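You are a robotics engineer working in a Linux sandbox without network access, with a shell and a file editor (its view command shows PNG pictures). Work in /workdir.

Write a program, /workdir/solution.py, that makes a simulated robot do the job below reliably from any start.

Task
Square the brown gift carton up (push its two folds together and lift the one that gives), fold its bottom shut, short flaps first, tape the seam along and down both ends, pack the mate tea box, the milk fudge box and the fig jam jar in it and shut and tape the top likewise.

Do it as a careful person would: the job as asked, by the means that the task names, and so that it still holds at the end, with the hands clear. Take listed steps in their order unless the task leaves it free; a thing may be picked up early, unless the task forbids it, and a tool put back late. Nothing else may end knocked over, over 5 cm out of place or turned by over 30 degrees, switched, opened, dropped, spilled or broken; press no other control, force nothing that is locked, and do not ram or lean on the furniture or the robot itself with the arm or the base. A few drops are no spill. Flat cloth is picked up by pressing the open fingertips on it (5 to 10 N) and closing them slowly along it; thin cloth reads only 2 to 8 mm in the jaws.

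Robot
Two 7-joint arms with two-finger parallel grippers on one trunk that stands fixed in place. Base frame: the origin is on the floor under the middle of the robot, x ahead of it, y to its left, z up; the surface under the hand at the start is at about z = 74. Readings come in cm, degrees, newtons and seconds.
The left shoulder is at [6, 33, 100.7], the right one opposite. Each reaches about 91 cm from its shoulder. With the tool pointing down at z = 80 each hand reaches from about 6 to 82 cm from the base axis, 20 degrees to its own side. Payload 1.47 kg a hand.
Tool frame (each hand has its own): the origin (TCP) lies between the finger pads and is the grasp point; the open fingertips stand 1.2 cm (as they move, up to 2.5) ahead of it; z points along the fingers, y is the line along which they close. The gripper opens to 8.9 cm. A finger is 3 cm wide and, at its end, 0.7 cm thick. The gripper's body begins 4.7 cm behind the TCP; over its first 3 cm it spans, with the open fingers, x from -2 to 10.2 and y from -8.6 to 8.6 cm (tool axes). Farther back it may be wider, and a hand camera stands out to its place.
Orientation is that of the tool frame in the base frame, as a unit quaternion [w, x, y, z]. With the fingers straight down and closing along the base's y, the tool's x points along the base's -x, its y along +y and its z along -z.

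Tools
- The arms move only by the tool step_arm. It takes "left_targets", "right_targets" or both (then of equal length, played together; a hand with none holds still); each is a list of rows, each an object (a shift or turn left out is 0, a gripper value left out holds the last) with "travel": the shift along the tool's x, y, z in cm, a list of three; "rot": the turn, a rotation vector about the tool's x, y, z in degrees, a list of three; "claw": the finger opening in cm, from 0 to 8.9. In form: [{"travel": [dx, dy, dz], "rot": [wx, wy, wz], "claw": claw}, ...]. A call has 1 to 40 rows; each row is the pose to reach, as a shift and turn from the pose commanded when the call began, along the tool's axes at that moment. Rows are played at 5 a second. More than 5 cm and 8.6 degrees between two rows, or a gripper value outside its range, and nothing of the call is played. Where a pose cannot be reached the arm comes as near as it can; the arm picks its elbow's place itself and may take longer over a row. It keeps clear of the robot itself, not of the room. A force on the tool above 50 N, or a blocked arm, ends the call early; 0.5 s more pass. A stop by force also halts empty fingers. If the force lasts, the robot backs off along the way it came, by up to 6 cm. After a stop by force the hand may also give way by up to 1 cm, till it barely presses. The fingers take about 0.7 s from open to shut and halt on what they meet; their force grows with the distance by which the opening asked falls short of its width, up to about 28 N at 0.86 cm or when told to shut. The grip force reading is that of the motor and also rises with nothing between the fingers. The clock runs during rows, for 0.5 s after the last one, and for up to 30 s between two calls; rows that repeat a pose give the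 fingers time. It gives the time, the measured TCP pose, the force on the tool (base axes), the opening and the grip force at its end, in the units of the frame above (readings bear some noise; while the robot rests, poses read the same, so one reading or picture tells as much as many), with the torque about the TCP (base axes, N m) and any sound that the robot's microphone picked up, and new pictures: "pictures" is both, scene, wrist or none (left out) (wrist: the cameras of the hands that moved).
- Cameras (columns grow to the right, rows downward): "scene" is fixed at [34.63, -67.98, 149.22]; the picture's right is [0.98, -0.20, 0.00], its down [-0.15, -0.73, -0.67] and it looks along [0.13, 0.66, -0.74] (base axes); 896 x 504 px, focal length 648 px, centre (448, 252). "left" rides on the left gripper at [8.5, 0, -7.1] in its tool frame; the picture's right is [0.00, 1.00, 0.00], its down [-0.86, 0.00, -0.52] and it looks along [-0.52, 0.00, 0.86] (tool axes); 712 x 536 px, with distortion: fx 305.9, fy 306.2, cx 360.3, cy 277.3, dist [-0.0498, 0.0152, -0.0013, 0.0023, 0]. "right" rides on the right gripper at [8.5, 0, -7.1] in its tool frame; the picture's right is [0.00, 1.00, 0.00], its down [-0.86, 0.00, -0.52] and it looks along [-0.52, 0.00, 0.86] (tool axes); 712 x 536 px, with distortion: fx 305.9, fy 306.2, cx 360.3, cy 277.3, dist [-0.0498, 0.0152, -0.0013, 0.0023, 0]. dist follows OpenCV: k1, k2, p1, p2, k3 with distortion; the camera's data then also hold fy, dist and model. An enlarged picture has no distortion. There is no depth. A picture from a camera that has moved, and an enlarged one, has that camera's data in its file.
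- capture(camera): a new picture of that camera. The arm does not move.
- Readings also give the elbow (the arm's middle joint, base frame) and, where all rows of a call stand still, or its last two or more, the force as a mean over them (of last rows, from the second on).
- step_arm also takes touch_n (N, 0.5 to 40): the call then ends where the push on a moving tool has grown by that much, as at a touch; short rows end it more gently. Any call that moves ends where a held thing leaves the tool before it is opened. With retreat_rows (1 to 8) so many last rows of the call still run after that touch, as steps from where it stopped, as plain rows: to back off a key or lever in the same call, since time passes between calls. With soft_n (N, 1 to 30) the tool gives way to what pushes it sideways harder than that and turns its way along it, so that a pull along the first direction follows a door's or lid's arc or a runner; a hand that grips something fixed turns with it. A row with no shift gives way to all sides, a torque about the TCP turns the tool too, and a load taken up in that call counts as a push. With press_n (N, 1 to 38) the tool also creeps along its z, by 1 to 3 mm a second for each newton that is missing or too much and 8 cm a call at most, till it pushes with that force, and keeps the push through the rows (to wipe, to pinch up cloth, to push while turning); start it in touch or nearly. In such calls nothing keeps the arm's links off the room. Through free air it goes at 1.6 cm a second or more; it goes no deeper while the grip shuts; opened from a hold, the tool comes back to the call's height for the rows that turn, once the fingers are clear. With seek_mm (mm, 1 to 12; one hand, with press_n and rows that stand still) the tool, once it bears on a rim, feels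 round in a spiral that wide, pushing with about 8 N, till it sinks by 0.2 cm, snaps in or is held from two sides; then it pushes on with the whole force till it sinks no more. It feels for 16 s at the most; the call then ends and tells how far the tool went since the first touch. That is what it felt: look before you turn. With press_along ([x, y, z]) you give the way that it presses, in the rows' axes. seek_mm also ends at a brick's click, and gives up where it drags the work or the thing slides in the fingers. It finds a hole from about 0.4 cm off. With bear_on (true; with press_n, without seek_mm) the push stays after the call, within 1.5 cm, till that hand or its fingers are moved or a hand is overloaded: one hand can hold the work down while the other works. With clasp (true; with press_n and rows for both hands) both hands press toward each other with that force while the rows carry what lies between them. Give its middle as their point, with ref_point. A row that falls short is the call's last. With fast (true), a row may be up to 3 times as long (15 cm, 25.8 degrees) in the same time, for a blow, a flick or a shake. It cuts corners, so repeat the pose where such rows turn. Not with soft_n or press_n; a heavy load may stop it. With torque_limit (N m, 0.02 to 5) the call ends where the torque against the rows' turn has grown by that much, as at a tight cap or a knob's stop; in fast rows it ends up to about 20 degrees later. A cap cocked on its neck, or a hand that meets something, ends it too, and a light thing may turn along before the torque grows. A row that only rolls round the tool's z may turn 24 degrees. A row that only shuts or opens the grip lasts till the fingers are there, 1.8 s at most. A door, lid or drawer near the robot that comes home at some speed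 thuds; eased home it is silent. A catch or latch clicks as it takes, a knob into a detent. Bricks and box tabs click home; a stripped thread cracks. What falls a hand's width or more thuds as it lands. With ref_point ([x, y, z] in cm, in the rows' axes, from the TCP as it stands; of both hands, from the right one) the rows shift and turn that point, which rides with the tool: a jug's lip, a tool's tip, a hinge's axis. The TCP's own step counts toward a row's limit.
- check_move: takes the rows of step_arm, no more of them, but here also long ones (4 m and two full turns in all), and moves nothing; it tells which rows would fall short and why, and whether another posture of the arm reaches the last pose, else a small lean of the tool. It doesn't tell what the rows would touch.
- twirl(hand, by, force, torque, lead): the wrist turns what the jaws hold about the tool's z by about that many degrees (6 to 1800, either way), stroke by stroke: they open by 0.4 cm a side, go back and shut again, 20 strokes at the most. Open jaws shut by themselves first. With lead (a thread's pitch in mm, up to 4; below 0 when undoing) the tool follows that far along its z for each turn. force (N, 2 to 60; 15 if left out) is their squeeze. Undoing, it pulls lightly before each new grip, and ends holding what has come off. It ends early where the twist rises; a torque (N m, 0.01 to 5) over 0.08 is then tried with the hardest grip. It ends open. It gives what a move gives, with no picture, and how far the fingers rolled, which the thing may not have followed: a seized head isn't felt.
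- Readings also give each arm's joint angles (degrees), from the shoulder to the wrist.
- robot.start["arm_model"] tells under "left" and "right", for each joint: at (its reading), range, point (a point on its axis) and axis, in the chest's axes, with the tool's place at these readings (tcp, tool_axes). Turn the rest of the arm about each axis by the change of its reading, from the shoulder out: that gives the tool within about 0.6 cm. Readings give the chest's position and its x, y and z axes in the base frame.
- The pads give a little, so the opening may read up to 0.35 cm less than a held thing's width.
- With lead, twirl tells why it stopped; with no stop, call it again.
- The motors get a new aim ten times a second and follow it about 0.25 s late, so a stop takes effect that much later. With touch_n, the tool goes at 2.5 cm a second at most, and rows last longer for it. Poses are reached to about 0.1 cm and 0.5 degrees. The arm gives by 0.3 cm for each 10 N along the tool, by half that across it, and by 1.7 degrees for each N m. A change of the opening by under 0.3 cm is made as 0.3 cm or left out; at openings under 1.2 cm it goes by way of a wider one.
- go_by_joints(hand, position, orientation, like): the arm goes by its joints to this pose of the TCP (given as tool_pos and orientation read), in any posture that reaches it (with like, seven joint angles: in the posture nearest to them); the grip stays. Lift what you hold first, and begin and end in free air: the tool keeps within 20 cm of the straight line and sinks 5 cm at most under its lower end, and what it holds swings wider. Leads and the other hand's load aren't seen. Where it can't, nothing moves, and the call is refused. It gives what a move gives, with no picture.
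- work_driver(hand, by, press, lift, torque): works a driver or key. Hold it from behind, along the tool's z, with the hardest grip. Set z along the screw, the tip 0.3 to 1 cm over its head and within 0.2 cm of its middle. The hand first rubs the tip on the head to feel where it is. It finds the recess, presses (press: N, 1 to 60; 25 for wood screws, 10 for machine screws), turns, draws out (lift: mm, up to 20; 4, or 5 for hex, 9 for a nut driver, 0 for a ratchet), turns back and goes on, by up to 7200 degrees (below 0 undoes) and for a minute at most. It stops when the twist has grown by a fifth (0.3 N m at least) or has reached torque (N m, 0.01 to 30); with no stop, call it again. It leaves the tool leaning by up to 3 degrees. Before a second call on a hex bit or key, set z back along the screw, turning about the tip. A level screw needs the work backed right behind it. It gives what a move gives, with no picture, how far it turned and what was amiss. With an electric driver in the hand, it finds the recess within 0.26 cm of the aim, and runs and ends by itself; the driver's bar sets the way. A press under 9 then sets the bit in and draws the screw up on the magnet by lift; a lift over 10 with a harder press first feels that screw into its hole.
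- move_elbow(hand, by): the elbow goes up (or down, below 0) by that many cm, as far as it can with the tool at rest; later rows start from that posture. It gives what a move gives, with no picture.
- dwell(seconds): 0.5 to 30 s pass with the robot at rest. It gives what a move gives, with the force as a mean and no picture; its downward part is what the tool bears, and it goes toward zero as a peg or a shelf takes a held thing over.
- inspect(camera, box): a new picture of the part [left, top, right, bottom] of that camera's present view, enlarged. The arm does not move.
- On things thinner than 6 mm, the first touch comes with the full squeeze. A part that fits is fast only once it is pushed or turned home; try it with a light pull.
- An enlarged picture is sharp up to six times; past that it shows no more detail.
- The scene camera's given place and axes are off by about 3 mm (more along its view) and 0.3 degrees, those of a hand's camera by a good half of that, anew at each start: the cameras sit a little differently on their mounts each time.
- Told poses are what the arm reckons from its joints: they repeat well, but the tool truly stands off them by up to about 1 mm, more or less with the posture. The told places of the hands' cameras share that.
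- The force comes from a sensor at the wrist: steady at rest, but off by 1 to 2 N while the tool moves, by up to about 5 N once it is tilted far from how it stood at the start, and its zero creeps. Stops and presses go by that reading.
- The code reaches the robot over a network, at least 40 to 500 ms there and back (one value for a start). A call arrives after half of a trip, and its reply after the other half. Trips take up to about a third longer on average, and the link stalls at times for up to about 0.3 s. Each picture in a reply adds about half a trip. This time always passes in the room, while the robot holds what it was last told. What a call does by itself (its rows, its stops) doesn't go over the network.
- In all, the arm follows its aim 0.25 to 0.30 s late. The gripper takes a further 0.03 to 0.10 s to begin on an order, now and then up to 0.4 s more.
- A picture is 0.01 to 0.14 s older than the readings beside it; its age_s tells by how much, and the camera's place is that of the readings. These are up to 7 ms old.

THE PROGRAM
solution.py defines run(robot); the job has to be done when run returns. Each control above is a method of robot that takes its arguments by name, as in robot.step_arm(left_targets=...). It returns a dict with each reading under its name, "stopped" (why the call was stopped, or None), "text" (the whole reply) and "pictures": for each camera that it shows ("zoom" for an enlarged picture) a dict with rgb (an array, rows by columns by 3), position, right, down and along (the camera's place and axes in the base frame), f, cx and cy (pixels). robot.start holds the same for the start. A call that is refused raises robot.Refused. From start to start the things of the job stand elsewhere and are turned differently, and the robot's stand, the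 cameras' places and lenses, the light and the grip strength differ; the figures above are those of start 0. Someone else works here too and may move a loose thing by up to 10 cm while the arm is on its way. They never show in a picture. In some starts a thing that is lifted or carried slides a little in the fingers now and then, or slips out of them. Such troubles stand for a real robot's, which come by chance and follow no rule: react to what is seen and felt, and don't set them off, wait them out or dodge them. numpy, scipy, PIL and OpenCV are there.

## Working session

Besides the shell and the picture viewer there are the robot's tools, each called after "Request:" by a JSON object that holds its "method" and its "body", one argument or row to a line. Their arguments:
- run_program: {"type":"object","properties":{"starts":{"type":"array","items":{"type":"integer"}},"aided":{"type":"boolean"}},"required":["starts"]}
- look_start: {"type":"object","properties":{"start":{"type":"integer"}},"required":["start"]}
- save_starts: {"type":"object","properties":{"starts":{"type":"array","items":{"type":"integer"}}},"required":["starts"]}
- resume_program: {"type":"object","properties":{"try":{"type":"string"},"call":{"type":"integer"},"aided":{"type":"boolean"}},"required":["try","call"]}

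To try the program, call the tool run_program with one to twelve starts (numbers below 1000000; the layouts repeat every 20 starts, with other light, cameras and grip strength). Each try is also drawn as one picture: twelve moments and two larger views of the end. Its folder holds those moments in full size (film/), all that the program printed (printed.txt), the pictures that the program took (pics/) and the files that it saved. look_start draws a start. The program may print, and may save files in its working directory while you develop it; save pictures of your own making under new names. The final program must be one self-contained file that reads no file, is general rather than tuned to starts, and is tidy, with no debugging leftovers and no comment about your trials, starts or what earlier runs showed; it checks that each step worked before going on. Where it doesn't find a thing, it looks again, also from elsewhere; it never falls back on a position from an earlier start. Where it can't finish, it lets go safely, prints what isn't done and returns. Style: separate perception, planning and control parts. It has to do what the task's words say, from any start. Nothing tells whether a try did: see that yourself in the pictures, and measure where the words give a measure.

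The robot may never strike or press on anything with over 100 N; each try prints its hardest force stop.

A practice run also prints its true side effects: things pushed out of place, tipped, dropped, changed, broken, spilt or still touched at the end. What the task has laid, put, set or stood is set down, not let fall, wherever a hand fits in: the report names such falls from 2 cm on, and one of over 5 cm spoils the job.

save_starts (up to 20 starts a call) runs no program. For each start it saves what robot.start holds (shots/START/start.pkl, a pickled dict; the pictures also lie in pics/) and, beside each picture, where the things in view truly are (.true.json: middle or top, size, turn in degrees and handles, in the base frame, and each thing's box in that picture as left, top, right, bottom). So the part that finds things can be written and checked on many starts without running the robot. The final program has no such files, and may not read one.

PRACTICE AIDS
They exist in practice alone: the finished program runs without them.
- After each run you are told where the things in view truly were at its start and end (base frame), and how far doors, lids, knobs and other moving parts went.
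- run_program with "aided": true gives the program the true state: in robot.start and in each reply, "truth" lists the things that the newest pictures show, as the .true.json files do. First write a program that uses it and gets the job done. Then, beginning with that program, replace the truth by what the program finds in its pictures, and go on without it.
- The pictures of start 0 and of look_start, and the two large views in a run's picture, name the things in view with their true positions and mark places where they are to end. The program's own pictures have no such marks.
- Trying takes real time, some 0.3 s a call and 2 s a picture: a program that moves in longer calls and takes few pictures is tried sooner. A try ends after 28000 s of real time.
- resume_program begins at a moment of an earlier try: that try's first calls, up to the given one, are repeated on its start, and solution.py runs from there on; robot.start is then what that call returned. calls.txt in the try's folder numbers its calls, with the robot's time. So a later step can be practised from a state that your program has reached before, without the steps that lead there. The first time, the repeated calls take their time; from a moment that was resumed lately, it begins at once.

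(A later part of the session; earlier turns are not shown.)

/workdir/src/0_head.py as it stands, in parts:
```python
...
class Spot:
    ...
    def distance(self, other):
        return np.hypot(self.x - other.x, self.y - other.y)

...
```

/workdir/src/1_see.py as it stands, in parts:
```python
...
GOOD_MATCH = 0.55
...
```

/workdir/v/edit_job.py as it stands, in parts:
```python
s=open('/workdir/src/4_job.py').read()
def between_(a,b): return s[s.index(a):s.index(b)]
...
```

```bash
cd /workdir && cat src/3_control.py dev/shim.py mk.sh last.sh dev/off.py dev/pics.py
```

```text
# ======================================================================================
# Control
# ======================================================================================
class Rig:
    """Both arms: keeps the commanded poses and plays poses as rows."""

    def __init__(self, robot):
        self.robot, self.reply = robot, robot.start
        self.chains = {hand: Chain(robot.start, hand) for hand in HANDS}
        self.aim = {hand: self.pose(hand) for hand in HANDS}

    def pose(self, hand):
        w, x, y, z = self.reply[hand + "_orientation"]
        return Pose(np.array(self.reply[hand + "_tool_pos"], float),
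                    Rotation.from_quat([x, y, z, w]).as_matrix())

    def force(self, hand):
        return np.array(self.reply[hand + "_contact_force"], float)

    def gap(self, hand):
        return self.reply[hand + "_finger_gap"]

    def joints(self, hand):
        return np.radians(self.reply[hand + "_joint angles"])

    def settle(self, *hands):
        """In free air the commanded pose is the measured one."""
        for hand in hands:
            self.aim[hand] = self.pose(hand)

    def move(self, step=4.0, twist=8.0, hold=0, touch=None, **paths):
        """Play a pose or a list of poses for each hand. Tells whether a touch ended it."""
        paths = {hand: path if isinstance(path, list) else [path] for hand, path in paths.items()}
        rows = {hand: [self.aim[hand]] for hand in paths}
        for index in range(max(map(len, paths.values()))):
            goals = {hand: path[min(index, len(path) - 1)] for hand, path in paths.items()}
            count = max(steps_needed(rows[hand][-1], goals[hand], step, twist) for hand in paths)
            for hand in paths:
                rows[hand] += between(rows[hand][-1], goals[hand], count)
        rows = {hand: poses[1:] + poses[-1:] * hold for hand, poses in rows.items()}
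        for first in range(0, max(map(len, rows.values())), 40):
            if self._play({hand: poses[first:first + 40] for hand, poses in rows.items()}, touch):
                return True
        return False

    def _play(self, rows, touch):
        order = {hand + "_targets": [self._row(hand, pose) for pose in poses]
                 for hand, poses in rows.items()}
        if touch:
            order["touch_n"] = touch
        self.reply = self.robot.step_arm(**order)
        stopped = self.reply["stopped"]
        if stopped:
            self.settle(*HANDS)
            if touch and "as much as was asked" in stopped:
                return True
            raise Trouble("a move was stopped: " + stopped)
        self.aim.update({hand: poses[-1] for hand, poses in rows.items()})
        for hand in rows:
            give = np.linalg.norm(self.force(hand))
            if steps_needed(self.aim[hand], self.pose(hand), 1.5 + 0.12 * give, 5 + 0.4 * give) > 1:
                trace("   short", hand, self.aim[hand].p, self.pose(hand).p, [self.reply[h + "_joint angles"] for h in rows], [l for l in self.reply["text"].split("\n") if l.split(":")[0] not in self.reply])  #D
                self.settle(*rows)
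                raise Trouble("a hand fell short of its pose")
        return False

    def _row(self, hand, pose):
        aim = self.aim[hand]
        row = {"travel": (aim.R.T @ (pose.p - aim.p)).tolist(),
               "rot": Rotation.from_matrix(aim.R.T @ pose.R).as_rotvec(degrees=True).tolist()}
        if pose.claw is not None:
            row["claw"] = float(pose.claw)
        return row

    def shift(self, by, *hands, **options):
        return self.move(**{hand: self.aim[hand].moved(by) for hand in hands}, **options)

    def grip(self, hand, claw):
        self.move(hold=3, **{hand: self.aim[hand].opened(claw)})

    def bear_down(self, hand, force):
        """Press straight down, and keep pressing while the other hand works."""
        self.reply = self.robot.step_arm(**{hand + "_targets": [{"travel": [0, 0, 0]}] * 10},
                                         press_n=force, press_along=(-self.aim[hand].R[2]).tolist(),
                                         bear_on=True)
        self.settle(hand)

    def wait(self, seconds):
        self.reply = self.robot.dwell(seconds=seconds)

    def swing(self, hand, path):
        """Go to a path's first pose in a posture that can follow the path, high over the table."""
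        chain = self.chains[hand]
        self.move(**{hand: chain.aloft(self.aim[hand], 39)})
        entry = chain.aloft(path[0], 39)
        x, y, z, w = Rotation.from_matrix(entry.R).as_quat()
        tried = []
        for _ in range(4):
            options = [q for _, q in chain.postures([entry] + path, self.joints(hand))
                       if all(np.abs(q - other).max() > 0.4 for other in tried)]
            if not options:
                break
            tried.append(options[0])
            if VERBOSE: trace("   plan", hand[0], chain.note)  #D
            try:
                self.reply = self.robot.go_by_joints(
                    hand=hand, position=entry.p.tolist(), orientation=[w, x, y, z],
                    like=np.degrees(options[0]).tolist())
            except self.robot.Refused as e:  #D
                trace("   refused", e)  #D
                continue  #D
            except self.robot.Refused:
                continue
            self.settle(hand)
            if np.abs(np.degrees(self.joints(hand) - options[0])).max() > 15: trace("   swung", hand, np.degrees(self.joints(hand)).round(), np.degrees(options[0]).round())  #D
            if self.reply["stopped"]:
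                raise Trouble("a swing was stopped: " + self.reply["stopped"])
            if self.can_follow(hand, path):
                self.move(**{hand: path[0]})
                return
        if not self.can_follow(hand, [entry] + path):
            raise Trouble(f"the {hand} arm cannot reach what it has to")
        self.move(**{hand: [entry, path[0]]})

    def can_follow(self, hand, path):
        rows = [self._row(hand, pose.opened(None)) for pose in path]
        reply = self.robot.check_move(**{hand + "_targets": rows})
        if "every row is in reach" not in reply["text"]: trace("   check", hand, self.chains[hand].note, reply["text"][:300])  #D
        return "every row is in reach" in reply["text"]

    def rise(self, height, *hands):
        """Straight up to a height over the table."""
        lifts = {hand: self.aim[hand].moved(Z * max(0, TABLE + height - self.aim[hand].p[2]))
                 for hand in hands}
        self.move(**lifts)
        self.settle(*hands)

    def post(self, **poses):
        """Send hands to poses high over the table, unless they are there."""
        for hand, pose in poses.items():
            if steps_needed(self.aim[hand], pose, 0.5, 2) > 1 or self.gap(hand) < OPEN - 0.5:
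                self.swing(hand, [pose])
                self.move(hold=2, **{hand: pose})

    def views(self, *hands):
        """New pictures from those hands' cameras."""
        views = []
        for hand in hands:
            other = HANDS[hand == "left"]
            picture = self.robot.capture(camera=hand)["pictures"][hand]
            joints = self.chains[other].forward(self.joints(other)[None])[2][0]
            views.append(View(picture, finger_pieces(self.pose(hand), self.gap(hand)),
                              arm_balls(self.pose(other), joints)))
            keep(self, hand)  #D
        return views

    def squeeze(self, poses, axis, out, least, force):
        """Bring both hands in from poses(out) till they press with a force: out and force."""
        zero = self.force("left") - self.force("right")
        pressed = 0.0
        while pressed < force:
            out -= np.clip(0.035 * (force + 3 - pressed), 0.12, 0.45)
            if out < least:
                raise Trouble("nothing is between the hands")
            self.move(step=0.25, hold=1, **poses(out))
            pressed = (self.force("left") - self.force("right") - zero) @ axis / 2
        trace("   squeezed %.2f %.1f" % (out, pressed))  #D
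        return out, pressed

np.set_printoptions(precision=2, suppress=True, linewidth=170, legacy='1.25')
_log=open('log.txt','w')
def trace(*a):
    _log.write(' '.join(str(x) for x in a)+'\n'); _log.flush()
def truth(rep):
    t=rep.get('truth') or []
    if isinstance(t,dict): t=t['things']
    return {x['name'].replace('brown gift carton','c').strip():x for x in t}
def angles(T):
    o=[]
    for n,k in (('right wall','RW'),('back wall','BW'),('left wall','LW'),('left bottom flap','lb'),('right bottom flap','rb'),('front bottom flap','fb'),('back bottom flap','bb'),('left top flap','lt'),('right top flap','rt'),('front top flap','ft'),('back top flap','bt')):
        if 'c '+n in T: o.append('%s%.0f'%(k,T['c '+n]['now']))
    c=T.get('c')
    return ' '.join(o)+(' | %s y%s t%s'%(c['centre'],c['yaw'],c['tilt']) if c else '')
PICS=0;VERBOSE=0;FIRST=0;LAST=99;CALLS=[0];PUSH=[];TR={};LASTCAP=[None];NK=[0];SITE0=None
import pickle,os,time
def state(rig,tag):
    T={}
    if not(VERBOSE or 'TROUBLE' in tag): return
    for cam in('scene','right','left')[:3 if 'TROUBLE' in tag else PICS]: T.update(truth(rig.robot.capture(camera=cam)))
    trace(tag,'t%.0f call %d'%(rig.reply['time'],CALLS[0]),*['%s F%s g%.2f'%(h[0].upper(),rig.force(h).round(1),rig.gap(h)) for h in HANDS],angles(T))
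class Rigged:
    def __init__(s,r): s.moved=1; s.r=r; s.start=r.start; s.Refused=r.Refused
    def __getattr__(s,n):
        def f(**k):
            CALLS[0]+=1; rep=getattr(s.r,n)(**k)
            if n=='capture':
                if s.moved: TR.clear()
                LASTCAP[0]=rep; TR.update(truth(rep))
            s.moved=n!='capture'
            return rep
        return f
def rigged(robot):
    if 'arm_model' not in robot.start: robot.start.update(MODEL)
    return Rigged(robot)
def keep(rig,hand):
    rep=dict(LASTCAP[0]); p=dict(rep['pictures'][hand]); p['rgb']=cv2.imencode('.png',np.ascontiguousarray(p['rgb']))[1]
    rep.update(rig.reply); rep['truth']=LASTCAP[0].get('truth'); rep['pictures']={hand:p}; rep['hand']=hand; NK[0]+=1
    with open('looks.pkl','ab') as f: pickle.dump(rep,f)
def report(name,found,scores):
    sp,extra=found if isinstance(found,tuple) else (found,'')
    e=''; T=TR
    if sp is not None:
        if 'carton' in name and 'c' in T:
            c=T['c']; t=Spot(*c['centre'][:2],c['yaw'])
            if c['tilt']>45: t=min((Spot(*t.at(0,k*8.7)[:2],t.yaw) for k in(1,-1)),key=sp.distance)
            elif c['centre'][2]>80 and 'c back wall' in T: t=Spot(*T['c back wall']['centre'][:2],t.yaw)
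            e='%.2f %.2f %.1f '%(sp.x-t.x,sp.y-t.y,(sp.yaw-t.yaw+90)%180-90)+' '.join(a for a in angles(T).split('|')[0].split() if int(a[2:]) not in(-1,0,1,89,90,91))
        for k,t in T.items():
            if name.replace('close ','') in k and 'carton' not in name:
                t=Spot(*t['centre'][:2],t['yaw'])
                if 'gun' in k: t=Spot(*t.at(3.5,-1)[:2],t.yaw)
                e='%.2f %.2f %.1f'%(sp.x-t.x,sp.y-t.y,(sp.yaw-t.yaw+90)%180-90)
    trace('   #%d'%NK[0],name,sp,np.round(extra) if len(np.ravel(extra)) and not isinstance(extra,str) else '',np.round(scores,2),'err',e)
MODEL={'arm_model': {'left': {'at': [34.63, -28.21, -15.73, 122.04, -7.38, 85.31, -158.67], 'range': [[-175.0, 175.0], [-116.0, 118.0], [-175.0, 175.0], [-3.0, 181.0], [-175.0, 175.0], [-95.0, 178.0], [-175.0, 175.0]], 'point': [[6.0, 33.0, 0.0], [6.0, 33.0, 0.0], [-5.39, 40.87, 25.82], [-0.92, 39.51, 28.21], [31.83, 27.81, 33.07], [31.83, 27.81, 33.07], [38.91, 25.05, 23.37]], 'axis': [[0.0, 0.0, -1.0], [0.5683, 0.8228, 0.0], [0.3889, -0.2686, -0.8812], [0.3504, 0.9278, -0.1282], [-0.9286, 0.362, 0.0818], [0.3632, 0.9317, -0.0002], [0.0001, 0.0001, 1.0]], 'slides': [False, False, False, False, False, False, False], 'tcp': [38.91, 25.05, 8.39], 'tool_axes': [[-1.0, -0.0006, 0.0001], [-0.0006, 1.0, -0.0002], [-0.0001, -0.0001, -1.0]]}, 'right': {'at': [59.58, -24.57, -21.45, 119.23, -8.81, 83.87, -139.25], 'range': [[-175.0, 175.0], [-116.0, 118.0], [-175.0, 175.0], [-3.0, 181.0], [-175.0, 175.0], [-95.0, 178.0], [-175.0, 175.0]], 'point': [[6.0, -33.0, 0.0], [6.0, -33.0, 0.0], [-0.17, -43.51, 26.65], [3.74, -40.65, 28.68], [30.89, -18.73, 32.65], [30.89, -18.73, 32.65], [36.64, -13.76, 22.96]], 'axis': [[0.0, 0.0, 1.0], [-0.8624, 0.5063, 0.0], [-0.2105, -0.3586, 0.9094], [-0.6342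, 0.7581, 0.1521], [0.752, 0.6505, -0.1063], [-0.6542, 0.7563, -0.0002], [0.0005, 0.0001, -1.0]], 'slides': [False, False, False, False, False, False, False], 'tcp': [36.65, -13.76, 7.98], 'tool_axes': [[-1.0, -0.0018, -0.0005], [-0.0018, 1.0, 0.0001], [0.0005, 0.0001, -1.0]]}}, 'chest position': [0.01, 0.01, 100.7]}
# usage: sh mk.sh "VERBOSE=1;FIRST=3;SITE=Spot(..)"   (dev build)
cd /workdir; (cat src/*.py dev/shim.py; echo "$1") > solution.py; python3 -m py_compile solution.py
#!/bin/bash
d=$(ls -d /workdir/runs/* | tail -1); echo $d; cat $d/log.txt | sed -E 's/ [lrfb][bt]-?0\b//g; s/ +/ /g; s/\[ /[/g'
import sys,os,glob
os.chdir('/workdir/v')
src=''.join(open(f).read() for f in sorted(glob.glob('/workdir/src/*.py')))+open('/workdir/dev/shim.py').read()
exec(compile(src,'src','exec'))
CH={h:Chain(MODEL,h) for h in HANDS}
Q0={h:np.radians(MODEL['arm_model'][h]['at']) for h in HANDS}
def best(h,path,now=None):
    c=CH[h]; r=c.postures([c.aloft(path[0],39)]+path,Q0[h] if now is None else now)
    return (round(r[0][0]),c.note) if r else None
exec(open('/workdir/dev/off.py').read())
import json,pickle
from PIL import Image
def rep_pose(rep,h):
    w,x,y,z=rep[h+'_orientation']; return Pose(np.array(rep[h+'_tool_pos'],float),Rotation.from_quat([x,y,z,w]).as_matrix())
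def mkview(rep,h,pic=None):
    o='left' if h=='right' else 'right'
    J=CH[o].forward(np.radians([rep[o+'_joint angles']]))[2][0]
    return View(pic or rep['pictures'][h],finger_pieces(rep_pose(rep,h),rep[h+'_finger_gap']),arm_balls(rep_pose(rep,o),J))
def shot(s):
    d=pickle.load(open('/workdir/shots/%d/start.pkl'%s,'rb')); T={}
    for f in glob.glob('/workdir/shots/%d/**/*.true.json'%s,recursive=True):
        t=json.load(open(f)); T.update(truth({'truth':t}))
    return d,T
def fileview(path,gap=8.9):
    c=json.load(open(path+'.json')); c['rgb']=np.array(Image.open(path+'.png').convert('RGB'))
    C=np.column_stack([[0,1,0],unit([-.856,0,-.517]),unit([-.517,0,.856])]); R=np.column_stack([c['right'],c['down'],c['along']])@C.T
    return View(c,finger_pieces(Pose(c['position']-R@[8.5,0,-7.1],R),gap),[])
def tile(ims,cols,sc,out='/workdir/v/a.png'):
    ims=[cv2.resize(i,None,fx=sc,fy=sc,interpolation=cv2.INTER_AREA) for i in ims]; h=max(i.shape[0] for i in ims);w=max(i.shape[1] for i in ims)
    W=np.zeros((h*((len(ims)+cols-1)//cols),w*min(cols,len(ims)),3),np.uint8)
    for k,i in enumerate(ims): W[k//cols*h:k//cols*h+i.shape[0],k%cols*w:k%cols*w+i.shape[1]]=i
    Image.fromarray(W).save(out)
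def plain(v): return (v.rgb*115*np.where(v.clear,1,.45)[...,None]+np.where(v.clear,0,1)[...,None]*np.array([0,0,70])).clip(0,255).astype(np.uint8)
def draw(im,v,parts,col=(255,0,255)):
    for p in parts: cv2.polylines(im,[(cv2.convexHull(np.float32(v.project(p)))*16).astype(np.int32)],True,col,1,cv2.LINE_AA,4)
    return im
def err(sp,t,mod=180):
    if sp is None: return 'NONE'
    return '%5.2f %5.2f %5.1f'%(sp.x-t.x,sp.y-t.y,(sp.yaw-t.yaw+mod/2)%mod-mod/2)
NAMES={'tea box':'mate tea box','fudge box':'milk fudge box','jam jar':'fig jam jar'}
def looks(run):
    d=sorted(glob.glob('/workdir/runs/%03d_*'%run))[0]; L=[None]
    with open(d+'/looks.pkl','rb') as f:
        while True:
            try: L.append(pickle.load(f))
            except EOFError: return L
def lv(rep):
    h=rep['hand']; p=dict(rep['pictures'][h]); p['rgb']=cv2.imdecode(p['rgb'],1); return mkview(rep,h,p)
def over(v,col,parts=None):
    im=plain(v); m=v.mask(col); im[m]=(im[m]*.5+np.array([0,120,0])).astype(np.uint8)
    return draw(im,v,parts or [])
```

```bash
cd /workdir && sed -n 1,330p src/4_job.py
```

```text
# ======================================================================================
# The job: single acts of the hands
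# ======================================================================================
class Hands:
    """What the hands do at places that they are given."""

    def __init__(self, rig):
        self.rig = rig
        self.site = SITE
        self.holding_seam = False

    def withdraw(self, *hands):
        """Feel the way up and out from wherever a step broke off."""
        rig = self.rig
        rig.settle(*hands)
        for hand in hands:
            for way in (Z - 0.6 * rig.aim[hand].R[:, 2], Z, Z + SIDE[hand] * Y):
                try:
                    if rig.aim[hand].p[2] < TABLE + 30 and not rig.shift(5 * unit(way), hand, touch=12):
                        rig.move(touch=12, **{hand: rig.aim[hand].moved(Z * (TABLE + 30.5 - rig.aim[hand].p[2]))})
                except Trouble:
                    continue
        rig.settle(*hands)

    # ---- squaring up ----------------------------------------------------------------
    def reach_folds(self, spot, angle):
        opening = Opening(spot, angle)
        preview = per_hand([opening.poses(angle, -1.3)] + [opening.poses(a, 0) for a in sweep(angle, 130, 22)])
        for hand, path in preview.items():
            self.rig.swing(hand, [path[0].moved(13 * Z)] + path)

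    def square_up(self, spot, angle, force):
        """Push the folds together and lift the right one well past square, for it springs back."""
        rig, opening = self.rig, Opening(spot, angle)
        apart = opening.poses(angle, -1.3)
        rig.move(**{hand: pose.moved(6 * Z) for hand, pose in apart.items()})
        if rig.move(step=0.5, touch=8, **apart):
            raise Trouble("a finger came down on something")
        give = 0.3
        if angle < 15:
            out, pressed = rig.squeeze(lambda out: opening.poses(angle, -out), spot.along, 1.3, -3.0, force)
            give = 0.045 * pressed
            opening = Opening(spot, angle, out + give)

        def shear(start, end, **options):
            moments = [opening.poses(a, np.interp(max(a, start), [20, 35, 60], [give, 0.25, 0.1]), start)
                       for a in [start, *sweep(start, end, 4)]]
            rig.move(hold=2, **per_hand(moments), **options)
            state(rig, "shear %d" % end)  #D

        shear(angle, max(angle, 20), step=2)
        shear(max(angle, 20), 124, step=2)
        shear(124, 130, step=0.3, touch=10)
        rig.wait(8)
        shear(130, 65, step=2)
        rig.shift(3 * Z - 3 * spot.along, "right")
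        rig.rise(26, *HANDS)

    # ---- turning the carton over and round -------------------------------------------
    def take(self, clasp, force):
        """Close both hands on the carton from 3 cm off; tells how far in they had to go."""
        self.rig.move(**clasp.poses(3))
        self.rig.settle(*HANDS)
        self.rig.move(step=0.6, hold=1, **clasp.poses(1.0))
        return self.rig.squeeze(clasp.poses, clasp.axis, 1.0, -2.0, force)[0]

    def set_down(self, clasp, out):
        """Lower the clasped carton till the table bears it, and draw the hands off."""
        rig = self.rig
        rig.move(step=1, hold=1, **clasp.raised(0.7).poses(out))
        if not rig.move(step=0.12, touch=3, **clasp.raised(-1.5).poses(out)):
            raise Trouble("the carton did not meet the table")
        trace("   set down", [(rig.aim[h].p - clasp.poses(out)[h].p).round(2) for h in HANDS], rig.force("left"), rig.force("right"))  #D
        self.unclasp(clasp.axis)

    def unclasp(self, axis):
        rig = self.rig
        for distance, step in ((1.0, 0.3), (2.5, 1.5)):
            rig.move(step=step, **{hand: rig.aim[hand].moved(side * distance * axis)
                                   for hand, side in SIDE.items()})
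        rig.settle(*HANDS)

    def approach(self, clasps):
        """Bring both hands over the first of some clasps, in postures that suit them all."""
        preview = per_hand([clasps[0].raised(14).poses(4), clasps[0].poses(3)]
                           + [clasp.poses(0) for clasp in clasps[::3] + clasps[-1:]]
                           + [clasps[-1].poses(2.5), clasps[-1].raised(12).poses(2.5)])
        for hand in HANDS:
            self.rig.swing(hand, preview[hand])

    def convey(self, clasps, force, lift):
        """Take the carton by the first clasp, lead it through the rest, and set it down."""
        rig = self.rig
        try:
            out = self.take(clasps[0], force)
            rig.move(step=2, twist=7, **per_hand([clasp.raised(lift).poses(out) for clasp in clasps]))
            state(rig, "conveyed")  #D
            self.set_down(clasps[-1], out)
        except Trouble:
            rig.shift(-lift * Z, *HANDS, step=0.2, touch=3)
            self.unclasp(unit(rig.aim["left"].p - rig.aim["right"].p))
            raise

    def carry(self, first, last):
        self.approach([first, last])
        self.convey([first, last], 8, 1.0)
        self.rig.shift(12 * Z, *HANDS)

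    def roll(self, roll, spot):
        """Give the carton a quarter roll, and set it down at the site."""
        clasps = [roll_clasp(roll, spot, 0)] + [roll_clasp(roll, self.site, a) for a in sweep(0, 90, 7)]
        self.approach(clasps)
        self.convey(clasps, 7, 1.5)
        self.rig.shift(12 * Z, *HANDS)
        self.rig.move(**{hand: self.rig.aim[hand].moved(10 * Z + 3 * side * Y) for hand, side in SIDE.items()})

    def swivel(self, spot, top, by):
        rig = self.rig
        strokes = swivel_strokes(spot, self.site, top, by)
        self.approach([clasp for stroke in strokes for clasp in stroke + stroke[::-1]])
        for before, stroke in zip([[]] + strokes, strokes):
            if before:
                way_back = [clasp._replace(half=LONG / 2) for clasp in before[::-1]] + stroke[:1]
                rig.move(**per_hand([clasp.raised(6).poses(3) for clasp in way_back]))
            self.convey(stroke, 9, 0.7)
            rig.shift(6 * Z, *HANDS)

    # ---- shutting an end --------------------------------------------------------------
    def fold_short_flaps(self, spot, top):
        """Fold both well past level and hold them, so that they stay nearly shut."""
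        rig = self.rig
        paths = {hand: [short_flap_pose(spot, top, hand, angle) for angle in sweep(-33, 120, 8)]
                 for hand in HANDS}
        for hand, path in paths.items():
            rig.swing(hand, [path[0].moved(10 * Z)] + path[::4])
        rig.move(**{hand: path[0] for hand, path in paths.items()})
        if rig.move(hold=2, touch=14, **paths):
            raise Trouble("a short flap does not fold")
        state(rig, "shorts")  #D
        rig.wait(5)
        rig.move(**{hand: path[-2:-9:-1] for hand, path in paths.items()})
        rig.move(**{hand: rig.aim[hand].moved(10 * Z + 5 * side * spot.along)
                    for hand, side in SIDE.items()})
        state(rig, "shorts rest")  #D

    def fold_long_flaps(self, spot, top, upright):
        """Fold both by pressing on their edges; the left hand ends up holding the seam."""
        rig = self.rig

        def arc(hand, start, end, **options):
            return [long_flap_pose(spot, top, hand, a, **options) for a in sweep(start, end, 6)]

        def near(angle, press):
            return long_flap_pose(spot, top, "left", angle, press)

        def far(press):
            return long_flap_pose(spot, top, "right", 0, press)

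        def fold(**path):
            if rig.move(hold=2, touch=22, **path):
                raise Trouble("a long flap does not fold")
            state(rig, "long")  #D

        shorts = both_short_flaps_pose(spot, top)
        rig.swing("left", [near(0, -6).moved(4 * spot.along)] + arc("left", 0, 90)[::3])
        rig.swing("right", [shorts.moved(13 * Z), shorts, far(-5)] + arc("right", 0, 90)[::3])
        rig.move(left=near(0, -1))
        if upright:
            rig.move(right=shorts.moved(5 * Z))
            fold(right=shorts, step=1)
        rig.move(left=near(0, 0.45), step=0.3, hold=2)
        fold(left=arc("left", 0, 42))
        if upright:
            rig.move(right=[shorts.moved(2 * Z + spot.across), shorts.moved(12 * Z + 3 * spot.across)],
                     step=1.5)
        fold(left=arc("left", 42, 90))
        rig.wait(2)
        face = {"radius": 7.2, "back": 1.5}
        rig.move(left=arc("left", 90, 45) + [near(45, -0.6)] + [
            long_flap_pose(spot, top, "left", 45, press, **face) for press in (-1.5, 0)])
        fold(left=arc("left", 45, 90, **face))
        rig.move(right=[far(-5), far(-1)])
        rig.move(right=far(0.45), step=0.3, hold=2)
        fold(right=arc("right", 0, 90))
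        rig.move(left=[rig.aim["left"].moved(2 * Z), seam_pose(spot, top, -1.5),
                       seam_pose(spot, top, 0.45)], step=0.7)
        self.bear_on_seam(top)
        rig.shift(3 * Z, "right", step=1.5)
        rig.shift(14 * Z - 14 * spot.along, "right")

    def hold_seam(self, spot, top):
        rig = self.rig
        rig.swing("left", [seam_pose(spot, top, -12), seam_pose(spot, top, 0)])
        rig.move(left=seam_pose(spot, top, -1.5))
        rig.move(left=seam_pose(spot, top, 0.2), step=0.4)
        self.bear_on_seam(top)

    def bear_on_seam(self, top):
        self.rig.bear_down("left", 11)
        self.holding_seam = True
        state(self.rig, "held")  #D
        if abs(self.rig.aim["left"].p[2] - seam_pose(self.site, top, 0).p[2]) > 0.9:
            self.let_seam_go(top)
            raise Trouble("the flaps do not lie level under the finger")

    def let_seam_go(self, top):
        if self.holding_seam:
            self.holding_seam = False
            self.rig.shift(2 * Z, "left", step=0.5)
            self.rig.rise(top + 10, "left")

    # ---- taping -----------------------------------------------------------------------
    def reach_gun(self, home, spot, top):
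        grasp = gun_grasp(home)
        ferry = gun_ferry(grasp, spot, top)
        work = [roller_pose(spot, along, top + up, lean)
                for along, up, lean in ((-16, -5, -25), (-12, 1, -25), (5, 1, 0))]
        self.rig.swing("right", [grasp.moved(11 * Z).opened(6.5), grasp] + ferry + work + ferry[::-1] + [grasp])

    def tape_half(self, home, spot, top):
        """Take the gun, tape half a seam, and lay the gun back."""
        rig, grasp = self.rig, gun_grasp(home)
        ferry = gun_ferry(grasp, spot, top)
        rig.move(right=grasp.moved(6 * Z))
        if rig.move(right=grasp, step=1, touch=8):
            raise Trouble("the fingers came down on the tape gun")
        rig.grip("right", 0)
        way = [grasp.moved(2 * Z)]
        try:
            for leg in (ferry[:1], ferry[1:]):
                self.expect_held("right", 2.2, "tape gun")
                rig.move(right=leg, step=2.5, twist=6, hold=1)
                way += leg
            state(rig, "gun")  #D
            rig.views("right")  #D
            self.expect_held("right", 2.2, "tape gun")
            self.roll_tape(spot, top)
            rig.views("right")  #D
        except Trouble:
            rig.shift(3 * Z - 3 * Y * (len(way) > 2), "right")
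            raise
        finally:
            self.lay_back("right", way[::-1], 2.2, 6.5)

    def expect_held(self, hand, width, name):
        if not width - 0.42 < self.rig.gap(hand) < width + 0.7:
            raise Trouble(f"the {name} is not in the hand")

    def lay_back(self, hand, way, width, claw):
        """Bring what a hand holds back along a way that ends 2 cm over its place, and let go."""
        rig = self.rig
        if rig.gap(hand) > width - 0.42:
            rig.move(step=2.5, twist=6, hold=1, **{hand: way[:-1] + [way[-1].moved(2 * Z)]})
            rig.move(step=0.2, touch=4, **{hand: way[-1].moved(-3 * Z)})
            trace("   laid back", (rig.aim[hand].p - way[-1].p + 2 * Z).round(2), rig.gap(hand))  #D
        rig.grip(hand, claw)
        rig.rise(12, hand)

    def roll_tape(self, spot, top):
        """Tape up the right end wall and along the seam to past its middle."""
        rig = self.rig
        wall, lean = -(LONG + BOARD) / 2, -25

        def roller(along, up, lean=lean):
            return roller_pose(spot, along, top + up, lean)

        def find(goal, normal):
            """Feel for a surface; tells where the roller's axis is as it just touches."""
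            rig.move(right=rig.aim["right"], hold=1)
            zero = rig.force("right")
            if not rig.move(right=goal, step=0.15, touch=2.5):
                raise Trouble("the roller did not meet the carton")
            trace("   found", (roller_place(rig.pose("right")) - spot.at(up=top)).round(2), rig.force("right") - zero)  #D
            return (roller_place(rig.pose("right")) - spot.at(up=top)) @ normal, zero

        rig.move(right=[roller(wall + 2.5, 6), roller(wall + 2.5, 2.8)])
        level, _ = find(roller(wall + 2.5, -0.5), Z)
        rig.shift(3 * Z, "right")
        rig.settle("right")
        rig.move(right=[roller(wall - 4, 4), roller(wall - 4, -5.2), roller(wall - 2.6, -5.2)])
        face, zero = find(roller(wall + 0.5, -5.2), spot.along)
        rig.shift(-2 * spot.along, "right")
        rig.settle("right")
        press = 1.2
        for up in (-5.2, -5.2, -3.0, -0.6):
            rig.move(right=roller(face + press, up), step=0.35, hold=1)
            pushed = (zero - rig.force("right")) @ spot.along
            PUSH.append(round(pushed, 1))  #D
            press += np.clip((6.5 - pushed) / 8, -0.3, 0.3)
        edge = face + 1.35
        rig.move(step=0.3, right=[roller(edge - 0.9 * cos(a), level * sin(a)) for a in (20, 45, 70, 90)]
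                 + [roller(edge + 0.7, level - 0.1)])
        sink = 0.7
        for along in np.r_[edge + 1.2, np.arange(edge + 1.4, 5, 2.0)]:
            rig.move(right=roller(along, level - sink, np.interp(along, [edge + 2, 2], [lean, 0])),
                     step=0.5, twist=2, hold=1)
            pushed = (rig.force("right") - zero) @ Z
            PUSH.append(round(pushed, 1))  #D
            sink += np.clip((8 - pushed) / 22, -0.25, 0.25)
        trace("   pushes", PUSH, rig.gap("right"), rig.force("left")); PUSH.clear()  #D
        rig.shift(3 * Z, "right", step=1)
        rig.settle("right")

    # ---- packing ----------------------------------------------------------------------
    def reach_good(self, name, good, spot, plan):
        heading, turning = good.yaw + plan[0], plan[1]
        grasp = good_grasp(name, good, heading)
        ferry = good_ferry(self.rig.chains["left"], name, good, heading, spot, turning)
        self.rig.swing("left", [grasp.moved(9 * Z).opened(OPEN), grasp] + ferry + stow_path(name, spot))

    def pack(self, name, good, spot, plan):
        rig, width = self.rig, GOODS[name][1]
        heading, turning = good.yaw + plan[0], plan[1]
        grasp = good_grasp(name, good, heading)
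        ferry = good_ferry(rig.chains["left"], name, good, heading, spot, turning)
        rig.move(left=grasp.moved(7 * Z).opened(width + 2.6), hold=1)
        if rig.move(left=grasp, step=1, touch=5):
            raise Trouble("the fingers came down on the " + name)
        rig.grip("left", width - 0.6)
        way = [grasp.moved(2 * Z)]
        try:
            for leg in (ferry[:1], ferry[1:]):
                self.expect_held("left", width, name)
                rig.move(left=leg, step=3, twist=7, hold=1)
                way += leg
            state(rig, "ferried")  #D
            rig.views("left")  #D
            self.expect_held("left", width, name)
            self.stow(name, spot)
```

```bash
cd /workdir && sed -n 330,600p src/4_job.py
```

```text
            self.stow(name, spot)
        except Trouble:
            self.lay_back("left", way[::-1], width, width + 2.6)
            raise

    def stow(self, name, spot):
        """Lead the held good into the carton, set it down, and come out the same way."""
        rig, path = self.rig, stow_path(name, spot)
        foot, passed = TABLE + STOWS[name].grip, path[:1]
        try:
            for pose in path[1:]:
                if rig.move(left=pose, step=1.5, twist=5, touch=7):
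                    state(rig, "bump")  #D
                    raise Trouble("the way into the carton is blocked")
                passed.append(pose)
            rig.move(left=path[-1].moved(-3 * Z), step=0.15, touch=3)
            trace("   put %.2f" % (rig.aim["left"].p[2] - foot))  #D
            rig.shift(0.1 * Z, "left")
            rig.grip("left", GOODS[name][1] + 0.9)
            rig.settle("left")
            passed = [pose.moved(Z * max(0, foot + 6.4 - pose.p[2])) for pose in passed]
        finally:
            rig.move(left=passed[::-1], step=2, twist=6)


# ======================================================================================
# The job: its steps, each with a look before and a check after
# ======================================================================================
class Job:
    def __init__(self, robot):
        self.rig = Rig(robot)
        self.hands = Hands(self.rig)
        self.surveyed = False
        self.seen = []

    @property
    def site(self):
        return self.hands.site

    def steps(self):
        def seal(end, top):
            return [(f"shut the {end} and tape one half", self.shut_and_tape, top),
                    (f"turn the carton round for the {end}'s other half", self.turn_round, top),
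                    (f"tape the {end}'s other half", self.tape_other_half, top)]

        return ([("square the carton up", self.square_up), ("stand it bottom up", self.stand_up)]
                + seal("bottom", BOTTOM_UP)
                + [("lay it on its side", self.lay_down), ("set it upright", self.set_upright)]
                + [("pack the " + name, self.pack, name) for name in GOODS]
                + seal("top", TOP_UP))

    def run(self):
        steps = self.steps()
        steps = steps[FIRST:LAST]  #D
        while steps and self.attempt(*steps[0]):
            steps.pop(0)
        try:
            self.hands.let_seam_go(BOTTOM_UP)
            self.watch()
        except (Trouble, self.rig.robot.Refused) as trouble:
            print("The hands could not be parked:", trouble)
        print("Not done: " + "; ".join(step[0] for step in steps) if steps else "The job is done.")

    def attempt(self, title, step, *arguments):
        """Run a step till it ends without trouble, five times at most."""
        for count in range(5):
            trace("==", title, "t%.0f call %d" % (self.rig.reply["time"], CALLS[0]))  #D
            try:
                step(count, *arguments)
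                return True
            except (Trouble, self.rig.robot.Refused) as trouble:
                print(f"Trying to {title}: {trouble}")
                state(self.rig, "TROUBLE %s" % trouble)  #D
                self.hands.withdraw(*HANDS[self.hands.holding_seam:])
        return False

    # ---- looking ----------------------------------------------------------------------
    def watch(self, nearer=0):
        """Park the free hands where they see the carton; tells which they are."""
        free = HANDS[self.hands.holding_seam:]
        self.rig.post(**{hand: watch_pose(self.site, hand, nearer) for hand in free})
        return free

    def find_carton(self, *locators):
        """Look for the carton in several states: the index of the best fit, and what it found."""
        for nearer in (0, 9, -6):
            self.seen = self.rig.views(*self.watch(nearer))
            results = [locate(self.seen) for locate in locators]
            index = int(np.argmax([score for _, score in results]))
            report("carton", results[index][0], [score for _, score in results])  #D
            if results[index][1] >= GOOD_MATCH:
                self.watch()
                return index, results[index][0]
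        raise Trouble("the carton is not seen as it should be")

    def as_tube(self, angle):
        return lambda views: locate_tube(views, self.site, angle)

    def as_open(self, top):
        return lambda views: locate_open(views, self.site, top)

    def as_shape(self, shape):
        def locate(views):
            spot, score = locate_carton(views, shape, self.site)
            return seam_left(spot), score
        return locate

    def find(self, shape, hand, yaws, allowed, stations):
        """Look for a thing on the table from one station after the other."""
        for station in stations:
            self.rig.post(**{hand: station})
            self.seen = self.rig.views(hand)
            spot, score = search(self.seen, shape, yaws, allowed)
            report(shape.name, spot, [score])  #D
            if score >= GOOD_MATCH:
                return spot
        raise Trouble(f"the {shape.name} is not found")

    def confirm(self, shape, spot, *hands):
        """A last look from close by, as the thing may have been moved meanwhile."""
        again, score = refine(self.rig.views(*hands), shape, spot, (14, 6, 3.5))
        report("close " + shape.name, again, [score])  #D
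        if score < GOOD_MATCH - 0.1 or again.distance(spot) > 2:
            raise Trouble(f"the {shape.name} is no longer where it was")
        return again

    def off_site(self, spot):
        return spot.distance(self.site) > 2.5 or abs(spot.yaw - self.site.yaw) > 6

    def find_open(self, top):
        """The carton with its flaps up, brought back to the site if it has left it."""
        _, (spot, flaps) = self.find_carton(self.as_open(top))
        if self.off_site(spot):
            self.hands.carry(side_clasp(spot, top), side_clasp(self.site, top))
            _, (spot, flaps) = self.find_carton(self.as_open(top))
        return spot, flaps

    # ---- squaring up and turning over ---------------------------------------------------
    def square_up(self, count):
        states = [self.as_tube(angle) for angle in ((2, 40, 88) if count else (2,))]
        _, (spot, angle) = self.find_carton(*states)
        if not self.surveyed:
            self.hands.site, self.surveyed = choose_site(*free_room(self.seen, spot)), True
            trace("   site", self.site, free_room(self.seen, spot))  #D
        if angle < 78:
            angle = angle if angle > 8 else 2
            self.hands.reach_folds(spot, angle)
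            if count < 3:
                self.confirm(tube(angle), spot, *HANDS)
            self.hands.square_up(spot, angle, 17 + 3 * count)
            _, (spot, angle) = self.find_carton(self.as_tube(88), self.as_tube(2))
        if not 78 <= angle < 102:
            raise Trouble("it has not stayed square")

    def stand_up(self, count):
        states = self.as_tube(88), self.as_open(BOTTOM_UP)
        stands, (spot, angle) = self.find_carton(*states)
        if not stands and self.off_site(spot):
            spot = Spot(*spot.at(-15 * cos(angle) / sin(angle))[:2], spot.yaw)
            self.hands.carry(*(top_clasp(place, 2 * LYING, place.yaw, LONG) for place in (spot, self.site)))
            stands, (spot, angle) = self.find_carton(*states)
        if not stands:
            self.hands.roll(STAND_UP, Spot(*spot.at(-11 * cos(angle) / sin(angle))[:2], spot.yaw))
            if not self.find_carton(*states)[0]:
                raise Trouble("it does not stand")

    def quarter_roll(self, roll, before, after):
        states = self.as_shape(before), self.as_shape(after)
        rolled, spot = self.find_carton(*states)
        if not rolled:
            self.hands.roll(roll, spot)
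            if not self.find_carton(*states)[0]:
                raise Trouble("it has not gone over")

    def lay_down(self, count):
        self.quarter_roll(LAY_DOWN, standing(BOTTOM_UP), ON_ITS_SIDE)

    def set_upright(self, count):
        self.quarter_roll(SET_UPRIGHT, ON_ITS_SIDE, standing(TOP_UP, (0, 0)))

    # ---- sealing an end -----------------------------------------------------------------
    def shut_and_tape(self, count, top):
        if not self.hands.holding_seam:
            spot, flaps = self.find_open(top)
            if max(flaps) < 25:
                self.hands.fold_short_flaps(spot, top)
            self.hands.fold_long_flaps(spot, top, max(flaps) < 25)
        self.tape(top)

    def tape_other_half(self, count, top):
        if not self.hands.holding_seam:
            _, spot = self.find_carton(self.as_shape(standing(top)))
            if self.off_site(spot):
                self.hands.carry(*(top_clasp(place, top, place.yaw, LONG) for place in (spot, self.site)))
                _, spot = self.find_carton(self.as_shape(standing(top)))
            self.hands.hold_seam(spot, top)
        self.tape(top)

    def tape(self, top):
        """With the left hand on the seam: tape its right half, unless that is taped."""
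        _, spot = self.find_carton(self.as_shape(standing(top)))
        trace("   tape", tape_cover(self.seen, spot, top).round(1))  #D
        if tape_cover(self.seen, spot, top)[:10].min() < 0.5:
            stations = [watch_pose(self.site, "right"), overhead_pose(46, -56), peek_pose(58, -54)]
            home = self.find(GUN, "right", range(0, 360, 20), on_table(-80, -25), stations)
            self.hands.reach_gun(home, spot, top)
            self.hands.tape_half(self.confirm(GUN, home, "right"), spot, top)
            _, spot = self.find_carton(self.as_shape(standing(top)))
            trace("   tape", tape_cover(self.seen, spot, top).round(1))  #D
            if tape_cover(self.seen, spot, top)[:10].min() < 0.5:
                raise Trouble("the tape has gaps")
        self.hands.let_seam_go(top)

    def turn_round(self, count, top):
        """Turn the carton till the taped half of its seam lies on the left."""
        for done in (False, True):
            _, spot = self.find_carton(self.as_shape(standing(top)))
            seam = tape_cover(self.seen, spot, top)[3:]
            by = self.site.yaw - spot.yaw + 180 * (seam[:4].mean() > seam[-4:].mean())
            if abs(by) < 6:
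                return
            if done:
                raise Trouble("it has not come round")
            self.hands.swivel(spot, top, by)

    # ---- packing ------------------------------------------------------------------------
    def pack(self, count, name):
        spot, _ = self.find_open(TOP_UP)
        stations = [overhead_pose(54, 14), overhead_pose(38, 22), peek_pose(64, 8)]

        def yaws(name):
            return [0] if name == "jam jar" else range(0, 180, 30)

        good = self.find(LOOKS[name], "left", yaws(name), on_table(spot.y + 12, 50), stations)
        obstacles = [(spot, LONG, SHORT, TOP_UP + FLAP)]
        for other in list(GOODS)[list(GOODS).index(name) + 1:]:
            place, score = search(self.seen, LOOKS[other], yaws(other), on_table(spot.y + 12, 50))
            if score >= GOOD_MATCH:
                obstacles.append((place, *GOODS[other]))
        plans = plan_pick(self.rig.chains["left"], self.rig.joints("left"), name, good, spot, obstacles)
        if not plans:
            raise Trouble("it is out of reach")
        plan = plans[count // 2 % len(plans)]
        self.hands.reach_good(name, good, spot, plan)
        close = self.confirm(LOOKS[name], good, "left")
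        self.hands.pack(name, Spot(close.x, close.y, good.yaw if name == "jam jar" else close.yaw), spot, plan)
        self.rig.post(left=peek_pose(spot.x, spot.y + 2))
        self.rig.views("left")  #D


def run(robot):
    robot = rigged(robot)  #D
    Job(robot).run()
```

```bash
cd /workdir && sed -i 's/range(0, 360, 20), on_table(-80/range(0, 360, 6), on_table(-80/' src/4_job.py && python3 - <<'E'
import re
s=open('/workdir/src/4_job.py').read()
s=s.replace("if score < GOOD_MATCH - 0.1 or again.distance(spot) > 2:","if score < GOOD_MATCH - 0.2 or again.distance(spot) > 2:")
open('/workdir/src/4_job.py','w').write(s)
E
sh mk.sh "VERBOSE=0"
```

```text
(no output)
```

Request:
{"method": "run_program", "body": {
  "starts": [3],
  "aided": true
}}

```text
start 3: the program ran to its end; ended at 859 s after 419 calls; force stops 0; side effects: none; picture: runs/036_start3/film.png
truly, at the start (base frame, cm): brown gift carton middle [41.0, -14.7, 74.2], turned -81.0 degrees; mate tea box middle [34.6, 9.1, 76.0], turned 20.0 degrees; brown gift carton inside top [36.6, -15.4, 82.8], turned -81.0 degrees; milk fudge box middle [56.4, 11.9, 75.5], turned -72.0 degrees; fig jam jar middle [46.4, 11.6, 77.0], turned 8.0 degrees; brown gift carton left wall middle [40.5, -11.2, 74.9], turned to 2.0 degrees (shut 90.0, open 0.0); brown gift carton back wall middle [43.6, -31.5, 75.2], turned to 178.0 degrees (shut 90.0, open 0.0); brown gift carton left bottom flap middle [31.6, -12.6, 74.9], turned to 0.0 degrees (shut 90.0, open 0.0); brown gift carton left top flap middle [49.3, -9.9, 74.9], turned to 0.0 degrees (shut 90.0, open 0.0); brown gift carton front bottom flap middle [31.7, -16.2, 74.2], turned to 0.0 degrees (shut 90.0, open 0.0); brown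 gift carton front top flap middle [50.3, -13.3, 74.2], turned to 0.0 degrees (shut 90.0, open 0.0); brown gift carton back bottom flap middle [34.3, -33.0, 75.2], turned to 0.0 degrees (shut 90.0, open 0.0); brown gift carton back top flap middle [52.9, -30.1, 75.2], turned to 0.0 degrees (shut 90.0, open 0.0); brown gift carton right wall middle [44.2, -35.0, 74.5], turned to 2.0 degrees (shut 90.0, open 0.0); brown gift carton right bottom flap middle [35.3, -36.4, 74.5], turned to -0.0 degrees (shut 90.0, open 0.0); brown gift carton right top flap middle [53.0, -33.6, 74.5], turned to -0.0 degrees (shut 90.0, open 0.0)
truly, at the end (base frame, cm): brown gift carton middle [37.6, -21.2, 87.6], turned -90.0 degrees; mate tea box middle [34.6, 9.1, 76.0], turned 20.0 degrees; brown gift carton inside top [46.3, -21.2, 92.1], turned -90.0 degrees; milk fudge box middle [56.4, 11.9, 75.5], turned -72.0 degrees; fig jam jar middle [46.4, 11.6, 77.0], turned 8.0 degrees; brown gift carton right bottom flap middle [46.4, -29.4, 92.3], turned to 90.0 degrees (shut 90.0, open 0.0); brown gift carton left bottom flap middle [46.2, -13.6, 92.3], turned to 90.0 degrees (shut 90.0, open 0.0); brown gift carton right wall middle [46.3, -33.7, 87.6], turned to 88.0 degrees (shut 90.0, open 0.0); brown gift carton left wall middle [46.3, -9.3, 87.6], turned to 88.0 degrees (shut 90.0, open 0.0); brown gift carton front bottom flap middle [41.9, -21.2, 92.7], turned to 90.3 degrees (shut 90.0, open 0.0); brown gift carton back bottom flap middle [50.6, -21.8, 92.7], turned to 90.3 degrees (shut 90.0, open 0.0); brown gift carton right top flap middle [46.3, -33.7, 78.7], turned to 0.0 degrees (shut 90.0, open 0.0); brown gift carton back wall middle [55.0, -21.8, 87.6], turned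 to 92.0 degrees (shut 90.0, open 0.0); brown gift carton left top flap middle [46.3, -9.3, 78.7], turned to -0.0 degrees (shut 90.0, open 0.0); red tape gun middle [37.5, -67.8, 76.7], turned 94.0 degrees
truly, parts that move: brown gift carton left wall turns from 90 (shut) to 0 (open) degrees: 2 at the start, 2 to 131.9 on the way, 88 at the end; brown gift carton back wall turns from 90 (shut) to 0 (open) degrees: 178 at the start, 48.1 to 178 on the way, 92 at the end; brown gift carton left bottom flap turns from 90 (shut) to 0 (open) degrees: 0 at the start, 0 to 117 on the way, 90 at the end; brown gift carton left top flap turns from 90 (shut) to 0 (open) degrees: 0 at the start, 0 to 0 on the way, -0 at the end; brown gift carton front bottom flap turns from 90 (shut) to 0 (open) degrees: 0 at the start, 0 to 90.3 on the way, 90.3 at the end; brown gift carton front top flap turns from 90 (shut) to 0 (open) degrees: 0 at the start, -1 to 1.8 on the way, 0.4 at the end; brown gift carton back bottom flap turns from 90 (shut) to 0 (open) degrees: 0 at the start, -0.2 to 90.3 on the way, 90.3 at the end; brown gift carton back top flap turns from 90 (shut) to 0 (open) degrees: 0 at the start, 0 to 2.6 on the way, 1.1 at the end
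Trying to shut the bottom and tape one half: the tape has gaps
Trying to shut the bottom and tape one half: the tape has gaps
Trying to shut the bottom and tape one half: the tape has gaps
Trying to shut the bottom and tape one half: a move was stopped: stopped in row 16 (right hand): the held thing left the tool; the commanded pose is now the measured one
Trying to shut the bottom and tape one half: a move was stopped: stopped in row 14 (right hand): the held thing left the tool; the commanded pose is now the measured one
Not done: shut the bottom and tape one half; turn the carton round for the bottom's other half; tape the bottom's other half; lay it on its side; set it upright; pack the tea box; pack the fudge box; pack the jam jar; shut the top and tape one half; turn the carton round for the top's other half; tape the top's other half
```

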